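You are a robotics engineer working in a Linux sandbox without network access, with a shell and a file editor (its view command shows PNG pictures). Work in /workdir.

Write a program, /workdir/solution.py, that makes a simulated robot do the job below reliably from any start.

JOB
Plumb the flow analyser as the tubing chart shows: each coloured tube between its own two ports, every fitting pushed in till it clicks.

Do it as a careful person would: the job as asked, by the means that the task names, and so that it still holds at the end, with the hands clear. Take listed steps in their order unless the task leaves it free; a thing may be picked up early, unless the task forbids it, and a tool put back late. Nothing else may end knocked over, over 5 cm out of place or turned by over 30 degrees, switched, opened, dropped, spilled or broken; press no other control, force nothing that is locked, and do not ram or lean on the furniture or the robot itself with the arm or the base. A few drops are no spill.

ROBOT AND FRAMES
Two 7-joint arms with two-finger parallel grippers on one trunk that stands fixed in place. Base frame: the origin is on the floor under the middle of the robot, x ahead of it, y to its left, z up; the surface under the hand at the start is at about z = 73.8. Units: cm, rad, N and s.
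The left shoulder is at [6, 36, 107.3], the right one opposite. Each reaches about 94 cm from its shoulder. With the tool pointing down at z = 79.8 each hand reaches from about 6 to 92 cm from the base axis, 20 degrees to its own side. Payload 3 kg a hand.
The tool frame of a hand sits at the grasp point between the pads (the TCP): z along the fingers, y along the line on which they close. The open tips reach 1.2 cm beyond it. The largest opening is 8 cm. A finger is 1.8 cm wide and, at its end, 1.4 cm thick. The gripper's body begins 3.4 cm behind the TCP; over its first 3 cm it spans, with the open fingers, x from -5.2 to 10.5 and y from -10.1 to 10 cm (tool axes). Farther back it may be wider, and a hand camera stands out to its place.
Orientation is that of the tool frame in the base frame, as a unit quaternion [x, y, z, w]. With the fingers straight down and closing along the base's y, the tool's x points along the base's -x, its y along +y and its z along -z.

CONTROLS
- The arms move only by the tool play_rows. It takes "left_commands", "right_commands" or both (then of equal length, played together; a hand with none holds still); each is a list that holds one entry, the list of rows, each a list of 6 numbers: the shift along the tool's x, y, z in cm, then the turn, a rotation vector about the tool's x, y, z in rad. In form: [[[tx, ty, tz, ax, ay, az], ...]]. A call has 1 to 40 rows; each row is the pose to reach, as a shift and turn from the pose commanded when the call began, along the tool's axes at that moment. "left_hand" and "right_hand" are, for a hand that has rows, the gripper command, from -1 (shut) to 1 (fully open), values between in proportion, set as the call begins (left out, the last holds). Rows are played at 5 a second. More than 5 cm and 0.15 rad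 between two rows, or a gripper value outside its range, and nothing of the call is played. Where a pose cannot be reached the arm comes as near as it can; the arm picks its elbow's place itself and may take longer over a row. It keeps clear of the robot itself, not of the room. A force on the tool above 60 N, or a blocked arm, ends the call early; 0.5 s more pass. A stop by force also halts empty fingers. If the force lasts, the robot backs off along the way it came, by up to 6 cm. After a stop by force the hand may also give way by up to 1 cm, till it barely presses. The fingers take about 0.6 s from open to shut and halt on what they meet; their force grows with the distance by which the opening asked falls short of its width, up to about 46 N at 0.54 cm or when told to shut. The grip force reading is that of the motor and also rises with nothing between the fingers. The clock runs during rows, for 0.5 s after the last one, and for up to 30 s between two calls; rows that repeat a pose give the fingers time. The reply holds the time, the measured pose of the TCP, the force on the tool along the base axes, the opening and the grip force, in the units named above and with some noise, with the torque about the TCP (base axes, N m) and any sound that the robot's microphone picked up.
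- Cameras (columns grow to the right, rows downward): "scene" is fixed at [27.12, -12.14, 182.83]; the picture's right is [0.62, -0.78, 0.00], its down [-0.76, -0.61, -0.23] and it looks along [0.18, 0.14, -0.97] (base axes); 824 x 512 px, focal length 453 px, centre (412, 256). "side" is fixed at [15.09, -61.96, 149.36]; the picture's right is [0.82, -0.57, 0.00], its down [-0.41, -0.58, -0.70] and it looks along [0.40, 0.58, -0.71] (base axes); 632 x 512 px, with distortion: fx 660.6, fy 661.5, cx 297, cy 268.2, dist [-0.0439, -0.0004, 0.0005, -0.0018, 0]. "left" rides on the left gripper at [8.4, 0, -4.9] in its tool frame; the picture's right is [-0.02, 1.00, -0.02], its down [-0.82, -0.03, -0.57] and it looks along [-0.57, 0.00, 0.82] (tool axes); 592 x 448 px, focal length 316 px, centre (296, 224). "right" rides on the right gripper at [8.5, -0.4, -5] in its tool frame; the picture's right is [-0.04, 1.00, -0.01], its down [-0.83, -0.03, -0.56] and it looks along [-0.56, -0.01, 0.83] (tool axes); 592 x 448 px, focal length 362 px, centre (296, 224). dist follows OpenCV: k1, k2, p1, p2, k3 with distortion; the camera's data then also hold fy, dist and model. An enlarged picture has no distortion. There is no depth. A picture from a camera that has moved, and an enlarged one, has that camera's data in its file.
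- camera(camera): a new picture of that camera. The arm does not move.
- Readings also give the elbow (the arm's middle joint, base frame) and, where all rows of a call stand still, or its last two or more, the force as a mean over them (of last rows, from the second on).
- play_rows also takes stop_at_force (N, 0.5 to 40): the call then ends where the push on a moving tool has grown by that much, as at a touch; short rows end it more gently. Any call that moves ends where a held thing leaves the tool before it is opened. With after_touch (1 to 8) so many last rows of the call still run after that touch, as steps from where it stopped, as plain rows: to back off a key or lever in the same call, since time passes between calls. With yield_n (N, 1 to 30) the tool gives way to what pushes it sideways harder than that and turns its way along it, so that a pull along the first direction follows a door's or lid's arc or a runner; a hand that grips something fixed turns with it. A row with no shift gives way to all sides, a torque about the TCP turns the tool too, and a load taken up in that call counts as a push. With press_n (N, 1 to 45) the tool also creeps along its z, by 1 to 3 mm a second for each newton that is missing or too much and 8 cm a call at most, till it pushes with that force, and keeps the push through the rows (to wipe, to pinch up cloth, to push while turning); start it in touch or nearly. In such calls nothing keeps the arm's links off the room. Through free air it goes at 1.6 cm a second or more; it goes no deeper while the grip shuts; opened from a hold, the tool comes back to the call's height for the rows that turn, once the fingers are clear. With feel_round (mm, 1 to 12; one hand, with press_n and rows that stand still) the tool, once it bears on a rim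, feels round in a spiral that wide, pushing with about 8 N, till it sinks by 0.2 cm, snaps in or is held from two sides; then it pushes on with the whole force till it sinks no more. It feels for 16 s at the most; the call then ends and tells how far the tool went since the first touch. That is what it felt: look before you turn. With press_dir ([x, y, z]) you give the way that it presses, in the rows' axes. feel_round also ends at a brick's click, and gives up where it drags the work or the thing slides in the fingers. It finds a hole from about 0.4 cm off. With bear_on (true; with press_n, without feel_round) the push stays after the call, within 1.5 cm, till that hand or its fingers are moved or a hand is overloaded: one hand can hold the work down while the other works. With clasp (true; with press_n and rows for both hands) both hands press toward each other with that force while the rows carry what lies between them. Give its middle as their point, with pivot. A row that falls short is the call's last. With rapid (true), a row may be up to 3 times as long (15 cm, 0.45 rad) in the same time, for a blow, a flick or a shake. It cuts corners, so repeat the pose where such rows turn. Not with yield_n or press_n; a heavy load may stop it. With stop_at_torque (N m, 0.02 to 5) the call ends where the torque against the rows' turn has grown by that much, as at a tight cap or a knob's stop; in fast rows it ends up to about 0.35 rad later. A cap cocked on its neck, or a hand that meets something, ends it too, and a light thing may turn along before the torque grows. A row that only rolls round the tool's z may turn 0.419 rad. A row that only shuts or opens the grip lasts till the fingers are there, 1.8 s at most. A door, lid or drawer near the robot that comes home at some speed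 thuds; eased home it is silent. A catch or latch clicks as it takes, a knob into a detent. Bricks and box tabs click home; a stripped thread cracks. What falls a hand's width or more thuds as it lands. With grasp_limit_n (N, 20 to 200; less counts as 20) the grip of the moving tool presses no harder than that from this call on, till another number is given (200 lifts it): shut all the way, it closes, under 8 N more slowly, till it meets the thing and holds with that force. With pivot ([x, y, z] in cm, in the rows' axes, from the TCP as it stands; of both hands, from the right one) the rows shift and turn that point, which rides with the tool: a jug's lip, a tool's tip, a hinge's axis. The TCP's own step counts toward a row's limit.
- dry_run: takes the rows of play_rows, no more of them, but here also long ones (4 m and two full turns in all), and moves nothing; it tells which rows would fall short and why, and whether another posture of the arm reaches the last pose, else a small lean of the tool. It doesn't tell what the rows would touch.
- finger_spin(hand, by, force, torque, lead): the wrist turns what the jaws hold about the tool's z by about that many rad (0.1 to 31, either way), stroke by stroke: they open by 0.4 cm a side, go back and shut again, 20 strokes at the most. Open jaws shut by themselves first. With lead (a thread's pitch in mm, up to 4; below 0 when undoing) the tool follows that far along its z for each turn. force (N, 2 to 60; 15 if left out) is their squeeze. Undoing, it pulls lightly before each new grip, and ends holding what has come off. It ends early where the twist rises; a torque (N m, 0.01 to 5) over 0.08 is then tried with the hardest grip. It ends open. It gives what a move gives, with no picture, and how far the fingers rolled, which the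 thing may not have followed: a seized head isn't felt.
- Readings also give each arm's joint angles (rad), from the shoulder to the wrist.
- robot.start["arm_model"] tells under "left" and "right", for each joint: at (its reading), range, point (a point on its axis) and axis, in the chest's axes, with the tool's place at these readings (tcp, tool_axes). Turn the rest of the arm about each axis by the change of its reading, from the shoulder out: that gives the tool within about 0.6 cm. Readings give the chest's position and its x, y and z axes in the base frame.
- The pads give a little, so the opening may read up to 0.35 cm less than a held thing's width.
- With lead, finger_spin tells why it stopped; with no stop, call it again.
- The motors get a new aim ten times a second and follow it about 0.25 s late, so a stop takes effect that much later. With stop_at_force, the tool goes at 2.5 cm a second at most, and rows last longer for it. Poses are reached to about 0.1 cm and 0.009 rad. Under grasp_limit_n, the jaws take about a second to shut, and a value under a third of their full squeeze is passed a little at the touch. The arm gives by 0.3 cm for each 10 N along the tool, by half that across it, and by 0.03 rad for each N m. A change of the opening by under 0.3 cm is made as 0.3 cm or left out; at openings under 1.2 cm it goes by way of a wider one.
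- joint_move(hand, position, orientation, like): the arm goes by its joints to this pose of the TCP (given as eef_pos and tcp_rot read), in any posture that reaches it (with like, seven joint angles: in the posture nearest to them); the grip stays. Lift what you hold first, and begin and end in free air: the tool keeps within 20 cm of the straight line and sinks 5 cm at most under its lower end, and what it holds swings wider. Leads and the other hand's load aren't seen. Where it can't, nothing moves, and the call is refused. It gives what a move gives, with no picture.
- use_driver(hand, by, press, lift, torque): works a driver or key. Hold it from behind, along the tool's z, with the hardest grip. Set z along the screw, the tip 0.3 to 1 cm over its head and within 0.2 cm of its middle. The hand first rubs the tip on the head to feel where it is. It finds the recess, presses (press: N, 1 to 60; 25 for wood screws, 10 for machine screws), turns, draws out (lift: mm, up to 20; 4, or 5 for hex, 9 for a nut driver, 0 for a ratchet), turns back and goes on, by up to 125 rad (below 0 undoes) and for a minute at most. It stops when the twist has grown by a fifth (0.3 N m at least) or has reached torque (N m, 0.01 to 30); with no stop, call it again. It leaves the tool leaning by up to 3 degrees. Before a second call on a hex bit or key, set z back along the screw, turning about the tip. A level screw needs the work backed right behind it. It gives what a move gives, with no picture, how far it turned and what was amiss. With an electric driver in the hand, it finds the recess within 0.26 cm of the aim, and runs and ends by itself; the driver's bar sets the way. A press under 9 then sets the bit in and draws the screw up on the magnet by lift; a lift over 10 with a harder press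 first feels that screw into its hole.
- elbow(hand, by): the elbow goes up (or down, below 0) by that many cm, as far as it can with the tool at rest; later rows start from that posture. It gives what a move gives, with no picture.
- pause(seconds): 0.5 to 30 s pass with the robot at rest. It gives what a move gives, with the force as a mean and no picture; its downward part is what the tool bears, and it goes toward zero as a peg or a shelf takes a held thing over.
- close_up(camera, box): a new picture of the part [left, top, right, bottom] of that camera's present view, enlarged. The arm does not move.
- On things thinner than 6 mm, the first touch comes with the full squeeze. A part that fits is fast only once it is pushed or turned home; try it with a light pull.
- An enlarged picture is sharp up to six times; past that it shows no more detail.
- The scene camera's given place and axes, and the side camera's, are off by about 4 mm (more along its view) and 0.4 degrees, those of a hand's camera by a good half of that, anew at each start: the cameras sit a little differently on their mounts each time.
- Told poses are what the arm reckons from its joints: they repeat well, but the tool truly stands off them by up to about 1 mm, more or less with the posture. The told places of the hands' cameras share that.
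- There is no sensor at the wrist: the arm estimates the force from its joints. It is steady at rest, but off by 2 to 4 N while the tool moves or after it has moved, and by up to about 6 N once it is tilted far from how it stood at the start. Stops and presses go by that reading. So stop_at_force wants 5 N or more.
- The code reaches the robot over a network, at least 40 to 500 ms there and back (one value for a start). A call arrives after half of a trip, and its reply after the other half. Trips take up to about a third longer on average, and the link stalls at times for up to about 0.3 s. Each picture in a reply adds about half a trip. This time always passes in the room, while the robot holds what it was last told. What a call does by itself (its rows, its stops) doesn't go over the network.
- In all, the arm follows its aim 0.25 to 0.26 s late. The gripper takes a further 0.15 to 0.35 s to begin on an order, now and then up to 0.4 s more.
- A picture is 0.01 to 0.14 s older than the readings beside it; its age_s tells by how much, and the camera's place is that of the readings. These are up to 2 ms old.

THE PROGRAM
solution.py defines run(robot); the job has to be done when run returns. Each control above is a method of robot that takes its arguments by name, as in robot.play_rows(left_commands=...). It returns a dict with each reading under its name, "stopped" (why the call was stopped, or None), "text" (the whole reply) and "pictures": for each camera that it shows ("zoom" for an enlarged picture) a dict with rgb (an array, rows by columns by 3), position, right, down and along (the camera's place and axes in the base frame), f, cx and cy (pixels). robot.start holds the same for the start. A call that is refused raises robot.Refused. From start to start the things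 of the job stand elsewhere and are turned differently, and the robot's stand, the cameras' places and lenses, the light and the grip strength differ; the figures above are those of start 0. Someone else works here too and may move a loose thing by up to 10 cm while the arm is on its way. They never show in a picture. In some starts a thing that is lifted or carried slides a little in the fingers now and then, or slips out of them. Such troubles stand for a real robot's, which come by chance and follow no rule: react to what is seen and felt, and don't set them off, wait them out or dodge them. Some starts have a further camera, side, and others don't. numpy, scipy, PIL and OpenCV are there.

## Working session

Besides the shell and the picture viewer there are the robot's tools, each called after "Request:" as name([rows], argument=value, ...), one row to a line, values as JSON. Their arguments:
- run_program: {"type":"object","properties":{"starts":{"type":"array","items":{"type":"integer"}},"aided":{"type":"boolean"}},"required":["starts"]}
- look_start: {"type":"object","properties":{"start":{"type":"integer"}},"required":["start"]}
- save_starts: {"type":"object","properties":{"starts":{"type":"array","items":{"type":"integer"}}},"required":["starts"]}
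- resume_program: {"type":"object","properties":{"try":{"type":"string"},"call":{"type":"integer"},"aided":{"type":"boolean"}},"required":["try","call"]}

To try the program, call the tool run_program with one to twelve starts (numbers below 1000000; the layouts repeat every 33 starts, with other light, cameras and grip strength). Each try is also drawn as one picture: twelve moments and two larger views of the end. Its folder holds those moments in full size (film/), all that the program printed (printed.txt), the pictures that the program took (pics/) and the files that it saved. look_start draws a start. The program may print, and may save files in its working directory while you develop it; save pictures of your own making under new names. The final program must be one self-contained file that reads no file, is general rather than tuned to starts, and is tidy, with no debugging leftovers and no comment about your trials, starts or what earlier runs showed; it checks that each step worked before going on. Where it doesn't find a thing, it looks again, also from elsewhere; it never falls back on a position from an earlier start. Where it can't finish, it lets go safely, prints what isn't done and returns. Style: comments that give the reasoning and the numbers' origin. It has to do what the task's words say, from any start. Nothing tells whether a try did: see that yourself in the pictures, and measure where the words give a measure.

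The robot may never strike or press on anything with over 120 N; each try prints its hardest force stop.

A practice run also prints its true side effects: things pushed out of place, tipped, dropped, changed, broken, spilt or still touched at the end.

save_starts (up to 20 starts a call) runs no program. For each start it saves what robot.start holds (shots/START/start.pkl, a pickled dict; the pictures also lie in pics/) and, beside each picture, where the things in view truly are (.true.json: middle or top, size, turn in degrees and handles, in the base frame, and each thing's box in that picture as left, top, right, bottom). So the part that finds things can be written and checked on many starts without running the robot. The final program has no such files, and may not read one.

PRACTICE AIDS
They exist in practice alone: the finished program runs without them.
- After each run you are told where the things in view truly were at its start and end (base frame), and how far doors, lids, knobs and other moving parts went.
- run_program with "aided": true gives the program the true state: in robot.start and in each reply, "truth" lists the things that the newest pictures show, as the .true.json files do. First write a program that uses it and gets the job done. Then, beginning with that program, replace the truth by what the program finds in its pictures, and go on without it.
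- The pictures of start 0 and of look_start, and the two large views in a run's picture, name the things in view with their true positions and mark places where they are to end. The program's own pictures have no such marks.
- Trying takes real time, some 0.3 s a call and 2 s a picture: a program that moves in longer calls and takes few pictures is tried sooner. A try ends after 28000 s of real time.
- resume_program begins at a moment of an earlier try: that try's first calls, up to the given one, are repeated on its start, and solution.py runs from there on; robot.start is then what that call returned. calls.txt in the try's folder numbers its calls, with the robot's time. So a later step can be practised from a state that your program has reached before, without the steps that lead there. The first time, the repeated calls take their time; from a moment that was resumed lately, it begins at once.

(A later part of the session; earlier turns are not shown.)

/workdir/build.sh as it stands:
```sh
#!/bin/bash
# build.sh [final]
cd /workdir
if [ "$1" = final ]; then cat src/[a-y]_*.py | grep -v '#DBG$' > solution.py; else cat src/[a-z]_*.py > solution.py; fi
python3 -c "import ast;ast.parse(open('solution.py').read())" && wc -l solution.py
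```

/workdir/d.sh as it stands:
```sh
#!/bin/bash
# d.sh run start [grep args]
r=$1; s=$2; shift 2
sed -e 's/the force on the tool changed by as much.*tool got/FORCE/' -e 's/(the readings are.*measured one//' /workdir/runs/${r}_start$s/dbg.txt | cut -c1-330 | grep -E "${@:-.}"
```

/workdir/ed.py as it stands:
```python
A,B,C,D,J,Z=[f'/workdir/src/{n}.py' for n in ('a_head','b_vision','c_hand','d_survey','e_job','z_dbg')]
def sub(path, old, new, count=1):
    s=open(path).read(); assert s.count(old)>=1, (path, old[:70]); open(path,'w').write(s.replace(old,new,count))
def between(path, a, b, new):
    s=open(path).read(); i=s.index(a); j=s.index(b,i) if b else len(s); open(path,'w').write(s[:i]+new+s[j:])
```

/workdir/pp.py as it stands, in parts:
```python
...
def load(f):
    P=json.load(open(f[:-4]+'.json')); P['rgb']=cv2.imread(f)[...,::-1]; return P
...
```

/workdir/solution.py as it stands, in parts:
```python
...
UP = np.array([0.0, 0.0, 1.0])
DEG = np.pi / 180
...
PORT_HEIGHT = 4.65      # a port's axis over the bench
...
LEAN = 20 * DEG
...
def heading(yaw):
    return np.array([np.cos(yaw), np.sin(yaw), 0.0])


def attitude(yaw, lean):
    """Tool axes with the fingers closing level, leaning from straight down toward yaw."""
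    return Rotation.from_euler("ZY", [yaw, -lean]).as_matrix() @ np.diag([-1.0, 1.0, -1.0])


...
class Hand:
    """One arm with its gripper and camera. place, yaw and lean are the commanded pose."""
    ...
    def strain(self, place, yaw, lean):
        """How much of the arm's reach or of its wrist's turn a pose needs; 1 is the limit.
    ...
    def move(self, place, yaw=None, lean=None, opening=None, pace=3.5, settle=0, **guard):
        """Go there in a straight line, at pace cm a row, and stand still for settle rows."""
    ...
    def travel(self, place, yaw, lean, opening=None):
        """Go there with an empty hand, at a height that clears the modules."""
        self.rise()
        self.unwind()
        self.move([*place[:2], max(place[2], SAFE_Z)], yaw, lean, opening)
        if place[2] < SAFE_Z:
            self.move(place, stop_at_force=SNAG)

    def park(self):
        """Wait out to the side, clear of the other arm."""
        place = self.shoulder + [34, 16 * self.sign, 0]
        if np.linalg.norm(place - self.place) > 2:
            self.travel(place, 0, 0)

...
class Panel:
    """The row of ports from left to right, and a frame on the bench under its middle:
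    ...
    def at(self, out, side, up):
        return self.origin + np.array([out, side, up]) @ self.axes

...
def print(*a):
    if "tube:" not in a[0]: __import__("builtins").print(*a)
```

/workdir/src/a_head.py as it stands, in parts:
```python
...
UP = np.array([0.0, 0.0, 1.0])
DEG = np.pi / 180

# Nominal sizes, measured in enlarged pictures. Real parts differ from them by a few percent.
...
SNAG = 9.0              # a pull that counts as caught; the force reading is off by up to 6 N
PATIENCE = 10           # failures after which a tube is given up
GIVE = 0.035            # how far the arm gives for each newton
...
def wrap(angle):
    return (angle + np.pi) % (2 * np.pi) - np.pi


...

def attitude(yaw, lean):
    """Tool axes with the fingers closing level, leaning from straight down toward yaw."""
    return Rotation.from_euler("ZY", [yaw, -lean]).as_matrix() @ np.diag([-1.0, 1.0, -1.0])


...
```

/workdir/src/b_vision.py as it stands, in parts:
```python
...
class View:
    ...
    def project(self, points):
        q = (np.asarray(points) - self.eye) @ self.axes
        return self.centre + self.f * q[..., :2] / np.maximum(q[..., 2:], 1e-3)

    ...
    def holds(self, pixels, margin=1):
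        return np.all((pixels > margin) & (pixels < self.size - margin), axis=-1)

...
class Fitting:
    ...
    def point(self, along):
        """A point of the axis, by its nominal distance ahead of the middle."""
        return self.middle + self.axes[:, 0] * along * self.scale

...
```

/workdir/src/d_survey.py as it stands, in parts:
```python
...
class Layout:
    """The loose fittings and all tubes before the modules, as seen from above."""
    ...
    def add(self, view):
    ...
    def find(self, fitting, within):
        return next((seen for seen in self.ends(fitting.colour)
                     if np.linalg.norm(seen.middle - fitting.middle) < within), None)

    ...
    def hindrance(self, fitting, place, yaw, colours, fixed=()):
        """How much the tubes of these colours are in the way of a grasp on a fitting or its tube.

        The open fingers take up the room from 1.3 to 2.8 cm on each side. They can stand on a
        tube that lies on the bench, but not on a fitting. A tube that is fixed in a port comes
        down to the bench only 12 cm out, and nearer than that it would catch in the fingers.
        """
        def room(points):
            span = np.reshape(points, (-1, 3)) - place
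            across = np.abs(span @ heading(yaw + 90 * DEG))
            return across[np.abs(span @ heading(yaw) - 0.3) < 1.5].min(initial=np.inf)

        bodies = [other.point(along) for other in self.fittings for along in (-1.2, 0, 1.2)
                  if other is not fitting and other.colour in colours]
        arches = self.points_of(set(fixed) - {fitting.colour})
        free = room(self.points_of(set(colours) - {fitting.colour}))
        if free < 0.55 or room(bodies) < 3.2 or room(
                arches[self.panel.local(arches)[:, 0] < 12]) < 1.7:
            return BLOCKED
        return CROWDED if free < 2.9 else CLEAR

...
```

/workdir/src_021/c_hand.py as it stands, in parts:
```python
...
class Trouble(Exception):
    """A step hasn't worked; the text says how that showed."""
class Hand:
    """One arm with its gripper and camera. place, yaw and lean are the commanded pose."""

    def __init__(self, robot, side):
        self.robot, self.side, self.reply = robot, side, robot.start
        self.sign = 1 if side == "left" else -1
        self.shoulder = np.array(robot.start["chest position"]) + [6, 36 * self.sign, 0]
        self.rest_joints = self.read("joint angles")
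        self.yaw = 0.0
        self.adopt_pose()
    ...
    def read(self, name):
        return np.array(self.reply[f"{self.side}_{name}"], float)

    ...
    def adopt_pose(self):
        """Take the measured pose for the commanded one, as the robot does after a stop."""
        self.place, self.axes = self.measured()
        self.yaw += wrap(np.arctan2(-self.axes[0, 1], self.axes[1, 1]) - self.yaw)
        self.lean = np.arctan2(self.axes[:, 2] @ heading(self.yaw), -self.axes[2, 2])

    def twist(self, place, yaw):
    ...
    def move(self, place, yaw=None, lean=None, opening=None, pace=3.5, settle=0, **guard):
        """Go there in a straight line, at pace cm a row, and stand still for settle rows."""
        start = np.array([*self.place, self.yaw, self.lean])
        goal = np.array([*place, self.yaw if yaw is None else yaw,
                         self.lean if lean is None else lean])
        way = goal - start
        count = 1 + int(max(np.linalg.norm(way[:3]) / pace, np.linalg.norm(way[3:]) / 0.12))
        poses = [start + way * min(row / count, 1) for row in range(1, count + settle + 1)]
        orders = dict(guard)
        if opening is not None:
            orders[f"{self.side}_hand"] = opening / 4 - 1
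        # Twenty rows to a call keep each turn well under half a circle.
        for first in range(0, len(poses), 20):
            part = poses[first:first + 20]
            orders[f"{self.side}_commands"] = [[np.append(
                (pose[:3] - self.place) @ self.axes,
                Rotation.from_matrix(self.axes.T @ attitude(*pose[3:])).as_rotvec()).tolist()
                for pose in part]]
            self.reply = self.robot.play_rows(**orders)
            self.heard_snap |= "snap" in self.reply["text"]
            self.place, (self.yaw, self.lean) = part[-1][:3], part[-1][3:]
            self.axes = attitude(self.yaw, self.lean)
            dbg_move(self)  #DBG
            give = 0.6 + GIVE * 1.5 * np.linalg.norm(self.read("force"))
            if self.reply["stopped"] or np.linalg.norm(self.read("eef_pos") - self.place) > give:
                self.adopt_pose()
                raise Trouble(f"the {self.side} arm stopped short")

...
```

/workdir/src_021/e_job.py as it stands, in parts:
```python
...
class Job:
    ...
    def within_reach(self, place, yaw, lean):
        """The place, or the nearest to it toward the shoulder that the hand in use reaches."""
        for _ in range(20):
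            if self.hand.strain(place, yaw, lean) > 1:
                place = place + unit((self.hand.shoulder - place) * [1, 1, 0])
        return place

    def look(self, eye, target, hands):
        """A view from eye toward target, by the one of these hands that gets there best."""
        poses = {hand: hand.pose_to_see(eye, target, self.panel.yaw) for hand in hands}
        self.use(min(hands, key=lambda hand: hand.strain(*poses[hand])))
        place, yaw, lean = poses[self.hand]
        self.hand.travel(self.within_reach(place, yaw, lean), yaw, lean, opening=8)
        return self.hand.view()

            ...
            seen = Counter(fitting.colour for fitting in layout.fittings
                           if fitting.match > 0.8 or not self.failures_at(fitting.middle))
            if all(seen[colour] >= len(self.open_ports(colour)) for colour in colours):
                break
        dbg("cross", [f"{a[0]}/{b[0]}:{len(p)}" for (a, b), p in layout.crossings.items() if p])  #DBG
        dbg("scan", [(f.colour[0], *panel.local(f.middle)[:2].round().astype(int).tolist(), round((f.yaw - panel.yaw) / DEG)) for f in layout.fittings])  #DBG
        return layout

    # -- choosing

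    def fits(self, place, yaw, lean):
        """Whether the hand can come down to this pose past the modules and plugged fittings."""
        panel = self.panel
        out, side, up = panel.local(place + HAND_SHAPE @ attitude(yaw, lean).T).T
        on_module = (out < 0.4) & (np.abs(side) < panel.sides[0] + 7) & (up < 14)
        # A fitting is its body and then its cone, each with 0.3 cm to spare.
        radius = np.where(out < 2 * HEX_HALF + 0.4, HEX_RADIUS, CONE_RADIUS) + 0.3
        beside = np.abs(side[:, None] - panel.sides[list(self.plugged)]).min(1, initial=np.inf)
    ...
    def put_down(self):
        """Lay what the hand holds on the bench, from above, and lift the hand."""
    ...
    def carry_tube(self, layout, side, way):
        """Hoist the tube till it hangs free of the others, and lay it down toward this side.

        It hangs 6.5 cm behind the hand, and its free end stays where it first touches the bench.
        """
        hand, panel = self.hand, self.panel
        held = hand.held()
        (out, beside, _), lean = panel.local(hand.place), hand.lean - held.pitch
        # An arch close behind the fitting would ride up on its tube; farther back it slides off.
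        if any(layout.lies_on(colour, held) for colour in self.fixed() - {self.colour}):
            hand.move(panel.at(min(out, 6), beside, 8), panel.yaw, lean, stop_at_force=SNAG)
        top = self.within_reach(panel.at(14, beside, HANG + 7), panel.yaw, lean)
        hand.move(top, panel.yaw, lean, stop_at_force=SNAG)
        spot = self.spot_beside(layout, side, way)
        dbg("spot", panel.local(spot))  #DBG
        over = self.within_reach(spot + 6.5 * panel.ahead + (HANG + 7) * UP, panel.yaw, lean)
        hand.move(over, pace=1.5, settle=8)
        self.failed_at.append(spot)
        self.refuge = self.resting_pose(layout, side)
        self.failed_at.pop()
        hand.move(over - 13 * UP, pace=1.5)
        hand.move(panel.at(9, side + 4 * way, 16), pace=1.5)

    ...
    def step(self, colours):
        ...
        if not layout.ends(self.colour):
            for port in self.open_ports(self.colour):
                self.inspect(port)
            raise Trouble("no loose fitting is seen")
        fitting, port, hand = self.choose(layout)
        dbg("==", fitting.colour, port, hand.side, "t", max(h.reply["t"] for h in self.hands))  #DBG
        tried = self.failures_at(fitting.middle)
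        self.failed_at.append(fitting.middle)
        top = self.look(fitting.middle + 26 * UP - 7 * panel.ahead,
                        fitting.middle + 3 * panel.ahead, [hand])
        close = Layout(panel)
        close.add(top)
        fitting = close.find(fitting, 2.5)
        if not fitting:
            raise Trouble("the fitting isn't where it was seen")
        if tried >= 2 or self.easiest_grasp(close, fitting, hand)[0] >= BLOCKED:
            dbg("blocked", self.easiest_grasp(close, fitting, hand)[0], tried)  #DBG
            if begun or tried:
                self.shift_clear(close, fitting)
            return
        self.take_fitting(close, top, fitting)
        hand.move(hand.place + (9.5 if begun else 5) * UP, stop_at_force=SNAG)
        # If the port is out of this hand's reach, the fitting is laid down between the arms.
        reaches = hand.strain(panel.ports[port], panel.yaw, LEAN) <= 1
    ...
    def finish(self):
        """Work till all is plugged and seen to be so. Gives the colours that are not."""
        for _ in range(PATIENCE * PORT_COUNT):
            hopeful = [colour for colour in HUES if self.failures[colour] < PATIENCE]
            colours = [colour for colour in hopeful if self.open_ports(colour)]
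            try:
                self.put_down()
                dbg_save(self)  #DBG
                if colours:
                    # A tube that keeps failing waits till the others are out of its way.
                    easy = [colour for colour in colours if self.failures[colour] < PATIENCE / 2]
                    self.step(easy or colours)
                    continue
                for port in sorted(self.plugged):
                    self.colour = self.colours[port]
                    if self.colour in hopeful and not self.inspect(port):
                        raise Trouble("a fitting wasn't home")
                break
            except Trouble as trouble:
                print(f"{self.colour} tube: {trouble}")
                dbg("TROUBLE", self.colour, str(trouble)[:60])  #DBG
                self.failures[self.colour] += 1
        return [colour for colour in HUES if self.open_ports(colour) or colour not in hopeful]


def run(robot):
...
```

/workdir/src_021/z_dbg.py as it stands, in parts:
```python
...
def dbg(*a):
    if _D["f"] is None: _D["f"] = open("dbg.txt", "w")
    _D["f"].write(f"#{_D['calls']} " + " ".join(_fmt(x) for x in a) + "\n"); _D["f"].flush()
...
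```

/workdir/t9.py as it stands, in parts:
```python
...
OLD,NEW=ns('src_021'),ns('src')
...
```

View /workdir/my/a.png

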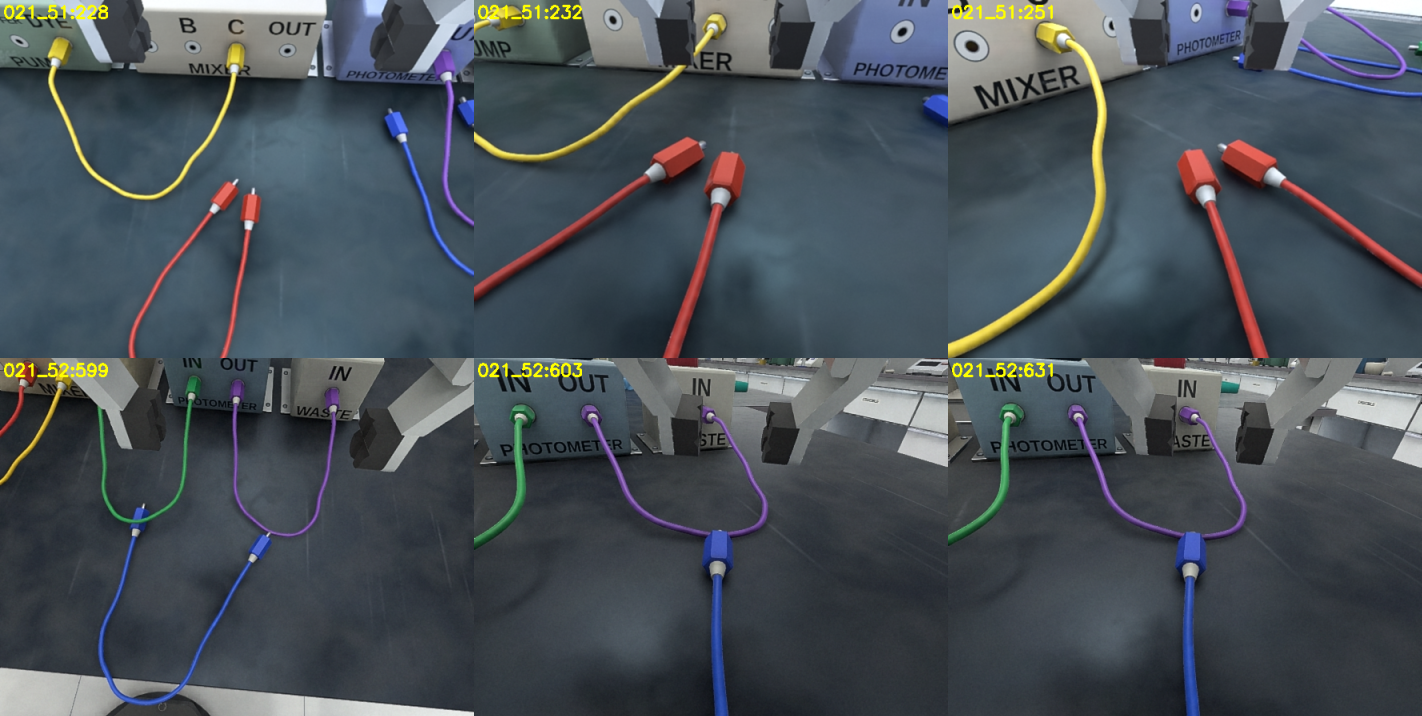

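```bash
cd /workdir && ./d.sh 021 52 'panel|no room' ; ./d.sh 021 52 | grep -B6 'no room'; sed -n 605,612p runs/021_start52/calls.txt; cat rs.py; cat chaos.py
```

```text
#31 panel [72.56 -4.40 72.91] -4.39 (red,blue,yellow,blue,red,yellow,green,green,purple,purple)
#332 TROUBLE red there is no room to take the fitting
#316 tube 0.27 [0.04 -0.06 0.14]
#325 cross [g/b:33,p/b:12]
#325 scan [(r,8,4,-65),(y,16,22,-7),(y,15,31,-7),(b,17,-10,-1)]
#325 options [6.64 6.72]
#325 == red 4 left t 729.60
#332 two m0.88 s0.980 p-4 r3 err [0.08 -0.12 0.06] y-1 truep-5
#332 TROUBLE red there is no room to take the fitting
605 1324.3 s play_rows
606 1326.6 s play_rows
607 1328.7 s play_rows
608 1331.5 s play_rows
609 1337.2 s play_rows
610 1338.3 s play_rows
611 1344.0 s play_rows
612 1347.0 s play_rows
# rs.py RUN START [CALL] [script.py] : append saved job state to solution.py (after ./build.sh) for resume_program
import sys,pickle,base64
S=pickle.load(open(f'/workdir/runs/{sys.argv[1]}_start{sys.argv[2]}/states.pkl','rb'))
if len(sys.argv)<4: print(list(S)); sys.exit()
k=max(c for c in S if c<=int(sys.argv[3])); print('resume at call',k)
open('/workdir/solution.py','a').write(f"\n_STATE={base64.b64encode(S[k]).decode()!r}\n_D['calls']={k}\n"+(open(sys.argv[4]).read() if len(sys.argv)>4 else ''))

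_move = Hand.move
def _chaos(self, place, yaw=None, lean=None, opening=None, pace=3.5, settle=0, **g):
    if "rng" not in _D: _D["rng"], _D["drops"] = np.random.default_rng(int(abs(_D["start"]["pictures"]["left"]["f"]) * 1000)), 0
    rng = _D["rng"]
    if opening is None and 1.2 < self.read("opening") < 1.7 and np.linalg.norm(place - self.place) > 4 and _D["drops"] < 5 and rng.random() < 0.1:
        _D["drops"] += 1; k = rng.uniform(.2, 1)
        _move(self, self.place + k * (place - self.place), None if yaw is None else self.yaw + k * (yaw - self.yaw), None, None, pace, 0, **g)
        _move(self, self.place, opening=3, settle=2); _move(self, self.place, opening=0, settle=3)
        dbg("CHAOS drop at", self.place)
        raise Trouble("test drop")
    return _move(self, place, yaw, lean, opening, pace, settle, **g)
Hand.move = _chaos
def print(*a):
    if "tube:" not in a[0]: __import__("builtins").print(*a)
```

```bash
cd /workdir && ./build.sh && cat >> solution.py <<'E'

def run(robot):
    hands = [Hand(robot, "left"), Hand(robot, "right")]
    S=np.array([30.5,25.5,20.5,10.8,6.1,1.5,-3.7,-13.8,-19.2,-30.5])
    P=Panel(np.array([72.56,-4.40,72.91])+PORT_HEIGHT*UP+S[:,None]*heading(-4.39*DEG+np.pi/2))
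    h=hands[0]; hands[1].park()
    h.travel(P.at(19,-23,18),P.yaw-29*DEG,LEAN)
    top=P.at(14,-23,44)
    print(top,h.strain(top,P.yaw,LEAN))
    row=np.append((top-h.place)@h.axes,Rotation.from_matrix(h.axes.T@attitude(P.yaw,LEAN)).as_rotvec())
    print(robot.dry_run(left_commands=[[(row*k/8).tolist() for k in range(1,9)]])["text"])
    try: h.move(top,P.yaw,LEAN)
    except Trouble as e: print(e)
    print(h.reply["text"])
    print([(j["range"]) for j in robot.start["arm_model"]["left"]["joints"]])
E
```

```text
1404 solution.py
```

Request:
run_program(starts=[52], aided=true)

```text
start 52: the program crashed; ended at 10 s after 4 calls; force stops 0; side effects: none; picture: runs/024_start52/film.png
truly, at the start (base frame, cm): red analyser tube middle [55.1, 13.2, 73.3]; red tube fitting middle [66.0, 15.8, 73.7], turned -99.0 degrees; red tube fitting middle [64.6, 7.5, 73.7], turned -99.0 degrees; blue analyser tube middle [43.9, -15.4, 73.3]; blue tube fitting middle [54.8, -12.7, 73.7], turned -98.0 degrees; blue tube fitting middle [53.6, -21.0, 73.7], turned -98.0 degrees; yellow analyser tube middle [48.6, 25.2, 73.3]; yellow tube fitting middle [59.6, 27.3, 73.7], turned -101.0 degrees; yellow tube fitting middle [58.0, 19.1, 73.7], turned -101.0 degrees; green analyser tube middle [49.5, -25.5, 73.3]; green tube fitting middle [60.5, -22.5, 73.7], turned -98.0 degrees; green tube fitting middle [59.2, -30.8, 73.7], turned -98.0 degrees; purple analyser tube middle [51.7, -1.3, 73.3]; purple tube fitting middle [62.5, 1.7, 73.7], turned -96.0 degrees; purple tube fitting middle [61.6, -6.6, 73.7], turned -96.0 degrees
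truly, at the end (base frame, cm): red analyser tube middle [55.1, 13.2, 73.3]; red tube fitting middle [66.0, 15.8, 73.7], turned -99.0 degrees; red tube fitting middle [64.6, 7.5, 73.7], turned -99.0 degrees; blue analyser tube middle [43.9, -15.4, 73.3]; blue tube fitting middle [54.8, -12.7, 73.7], turned -98.0 degrees; blue tube fitting middle [53.6, -21.0, 73.7], turned -98.0 degrees; yellow analyser tube middle [48.6, 25.2, 73.3]; yellow tube fitting middle [59.6, 27.3, 73.7], turned -101.0 degrees; yellow tube fitting middle [58.0, 19.1, 73.7], turned -101.0 degrees; green analyser tube middle [49.5, -25.5, 73.3]; green tube fitting middle [60.5, -22.5, 73.7], turned -98.0 degrees; green tube fitting middle [59.2, -30.8, 73.7], turned -98.0 degrees; purple analyser tube middle [51.7, -1.3, 73.3]; purple tube fitting middle [62.5, 1.7, 73.7], turned -96.0 degrees; purple tube fitting middle [61.6, -6.6, 73.7], turned -96.0 degrees
[ 56.84053903 -26.2608908  116.91      ] 1.0335023906820846
left hand would fall short: row 8 (row 8: the arm is stretched; short by 0.6 cm and 0.017 rad; no clear posture reaches the last pose from here; it does with the tool turned by [-0.192, -0.175, -0.07] rad about the base axes)
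t: 9.4
left_eef_pos: [56.69, -26.2, 116.46]
left_tcp_rot: [0.045, 0.984, -0.009, 0.174]
left_force: [0.1, 0.8, -2.0]
left_moment: [-0.1, 0.03, 0.08]
left_opening: 8.02
left_grip_force: 0.0
left_joint angles: [0.911, 0.932, 0.134, 0.476, -0.375, 1.506, 0.867]
left_elbow: [23.69, 11.41, 119.58]
left hand out of reach, approached as far as the arm can: row 8 (row 8: the arm is stretched; short by 0.6 cm and 0.017 rad)
right_eef_pos: [39.99, -52.02, 107.31]
right_tcp_rot: [0.0, 1.0, 0.0, 0.001]
right_force: [0.9, 1.1, -0.4]
right_moment: [-0.03, 0.17, -0.07]
right_opening: 8.02
right_grip_force: 0.0
right_joint angles: [-0.138, -0.559, -0.279, 2.592, -0.166, 1.094, -0.302]
right_elbow: [-4.21, -36.89, 138.29]
left joints allow a turn about the tool's z of: [4.538, -1.222]
chest position: [0.01, 0.0, 107.29]
chest axes: [[1.0, 0.0, 0.0], [0.0, 1.0, 0.0], [0.0, 0.0, 1.0]]
Traceback (most recent call last):
  File "solution.py", line 1419, in run
    print([(j["range"]) for j in robot.start["arm_model"]["left"]["joints"]])
                                 ~~~~~~~~~~~~~~~~~~~~~~~~~~~~~~~~^^^^^^^^^^
KeyError: 'joints'
```

```bash
cd /workdir && cat > e2.py <<'E'
from ed import *
sub(D,'''        bodies = [other.point(along) for other in self.fittings for along in (-1.2, 0, 1.2)
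''','''        bodies = [other.point(along) for other in self.fittings for along in np.arange(-1.6, 1.3, 0.2)
''')
sub(J,'''            hand.move(panel.at(min(out, 6), beside, 8), panel.yaw, lean, stop_at_force=SNAG)
''','''            ahead = self.within_reach(panel.at(min(out, 6), beside, 8), panel.yaw, lean)
            hand.move(ahead, panel.yaw, lean, stop_at_force=SNAG)
''')
sub(J,'''        top = self.look(fitting.middle + 26 * UP - 7 * panel.ahead,
                        fitting.middle + 3 * panel.ahead, [hand])
        close = Layout(panel)
        close.add(top)
        fitting = close.find(fitting, 2.5)
        if not fitting:
            raise Trouble("the fitting isn't where it was seen")
''','''        top, close, fitting = self.look_closely(fitting, hand)
''')
sub(J,'''    # -- choosing
''','''    def look_closely(self, fitting, hand):
        """A view from just above a fitting, the layout in it, and the fitting as seen there.
        Glare or an arch may hide it from one side; if it is seen from none, it has been moved."""
        for eye in ((7, 0, 26), (14, 6, 24), (2, -7, 26)):
            view = self.look(fitting.middle + eye @ self.panel.axes,
                             fitting.middle + 3 * self.panel.ahead, [hand])
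            layout = Layout(self.panel)
            layout.add(view)
            seen = layout.find(fitting, 2.5)
            if seen:
                return view, layout, seen
            dbg("not seen from", eye)  #DBG
        raise Trouble("the fitting isn't where it was seen")

    # -- choosing
''')
sub(A,'''def attitude(yaw, lean):
    """Tool axes with the fingers closing level, leaning from straight down toward yaw."""
    return Rotation.from_euler("ZY", [yaw, -lean]).as_matrix() @ np.diag([-1.0, 1.0, -1.0])
''','''def attitude(yaw, lean, bank=0):
    """Tool axes with the fingers leaning from straight down toward yaw, and sideways by bank."""
    return Rotation.from_euler("ZXY", [yaw, bank, -lean]).as_matrix() @ FINGERS_DOWN
''')
sub(A,'''DEG = np.pi / 180
''','''FINGERS_DOWN = np.diag([-1.0, 1.0, -1.0])
DEG = np.pi / 180
''')
sub(C,'''        self.yaw += wrap(np.arctan2(-self.axes[0, 1], self.axes[1, 1]) - self.yaw)
        self.lean = np.arctan2(self.axes[:, 2] @ heading(self.yaw), -self.axes[2, 2])
''','''        yaw, self.bank, dip = Rotation.from_matrix(self.axes @ FINGERS_DOWN).as_euler("ZXY")
        self.yaw, self.lean = self.yaw + wrap(yaw - self.yaw), -dip
''')
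sub(C,'''        start = np.array([*self.place, self.yaw, self.lean])
        goal = np.array([*place, self.yaw if yaw is None else yaw,
                         self.lean if lean is None else lean])
''','''        start = np.array([*self.place, self.yaw, self.lean, self.bank])
        goal = np.array([*place, self.yaw if yaw is None else yaw,
                         self.lean if lean is None else lean, 0])
''')
sub(C,'''            self.place, (self.yaw, self.lean) = part[-1][:3], part[-1][3:]
            self.axes = attitude(self.yaw, self.lean)
''','''            self.place, (self.yaw, self.lean, self.bank) = part[-1][:3], part[-1][3:]
            self.axes = attitude(*part[-1][3:])
''')
sub(C,'place, yaw and lean are the commanded pose','place, yaw, lean and bank are its commanded pose')
sub(J,'''                self.failures[self.colour] += 1
''','''                self.failures[self.colour] += 1
        with suppress(Trouble):
            self.put_down()
''')
sub(A,'PATIENCE = 10 ','PATIENCE = 12 ')
E
python3 e2.py && ./build.sh && python3 - <<'E'
exec(open('/workdir/src/a_head.py').read())
for y,l in ((.3,.4),(2.5,-.2),(-1,1.2)):
    old=Rotation.from_euler("ZY", [y, -l]).as_matrix() @ np.diag([-1.0, 1.0, -1.0])
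    print(np.abs(old-attitude(y,l)).max(), Rotation.from_matrix(attitude(y,l,.1) @ FINGERS_DOWN).as_euler("ZXY"))
E
cat > t12.py <<'E'
# recall/precision of lying fittings on saved starts
import glob,json,pickle
from t9 import *
def work(d):
    S=pickle.load(open(d+'/start.pkl','rb')); out=[]
    for s in ('left','right'):
        T=[t for t in json.load(open(f'{d}/pics/000_{s}.true.json'))['things'] if 'fitting' in t['name']]
        if not T: continue
        bench=min(t['foot_top_z'][0] for t in T); xmax=max(t['centre'][0] for t in T)+3
        for n,g in (('old',OLD),('new',NEW)):
            v=g['View'](S['pictures'][s],np.zeros(6))
            F=[f for c in g['HUES'] for f in g['lying_fittings'](v,c,bench,lambda p:p[0]<xmax and abs(p[1])<60)]
            hit=lambda f,t: t['name'].startswith(f.colour) and np.linalg.norm(f.middle-t['centre'])<1.5
            out.append((n,d,s,len(F),[t['name'][:3] for t in T if v.holds(v.project(np.array(t['centre'])),40) and not any(hit(f,t) for f in F)],[(f.colour,f.middle.round(),f.match) for f in F if not any(hit(f,t) for t in T)]))
    return out
R=sum(Pool(2).map(work,sorted(glob.glob('shots/*')),1),[])
for n in ('old','new'):
    print(n,sum(r[3] for r in R if r[0]==n))
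    for r in R:
        if r[0]==n and (r[4] or r[5]): print('  ',r[1:])
E
time OMP_NUM_THREADS=1 OPENBLAS_NUM_THREADS=1 python3 t12.py
```

```text
1416 solution.py
0.0 [ 0.3  0.1 -0.4]
0.0 [2.5 0.1 0.2]
0.0 [-1.   0.1 -1.2]
old 699
new 699
real	3m6.270s
user	6m5.001s
sys	0m1.145s
```

```bash
cd /workdir && ./build.sh && cat chaos.py >> solution.py && rm -rf src_025 && cp -r src src_025
```

```text
1416 solution.py
```

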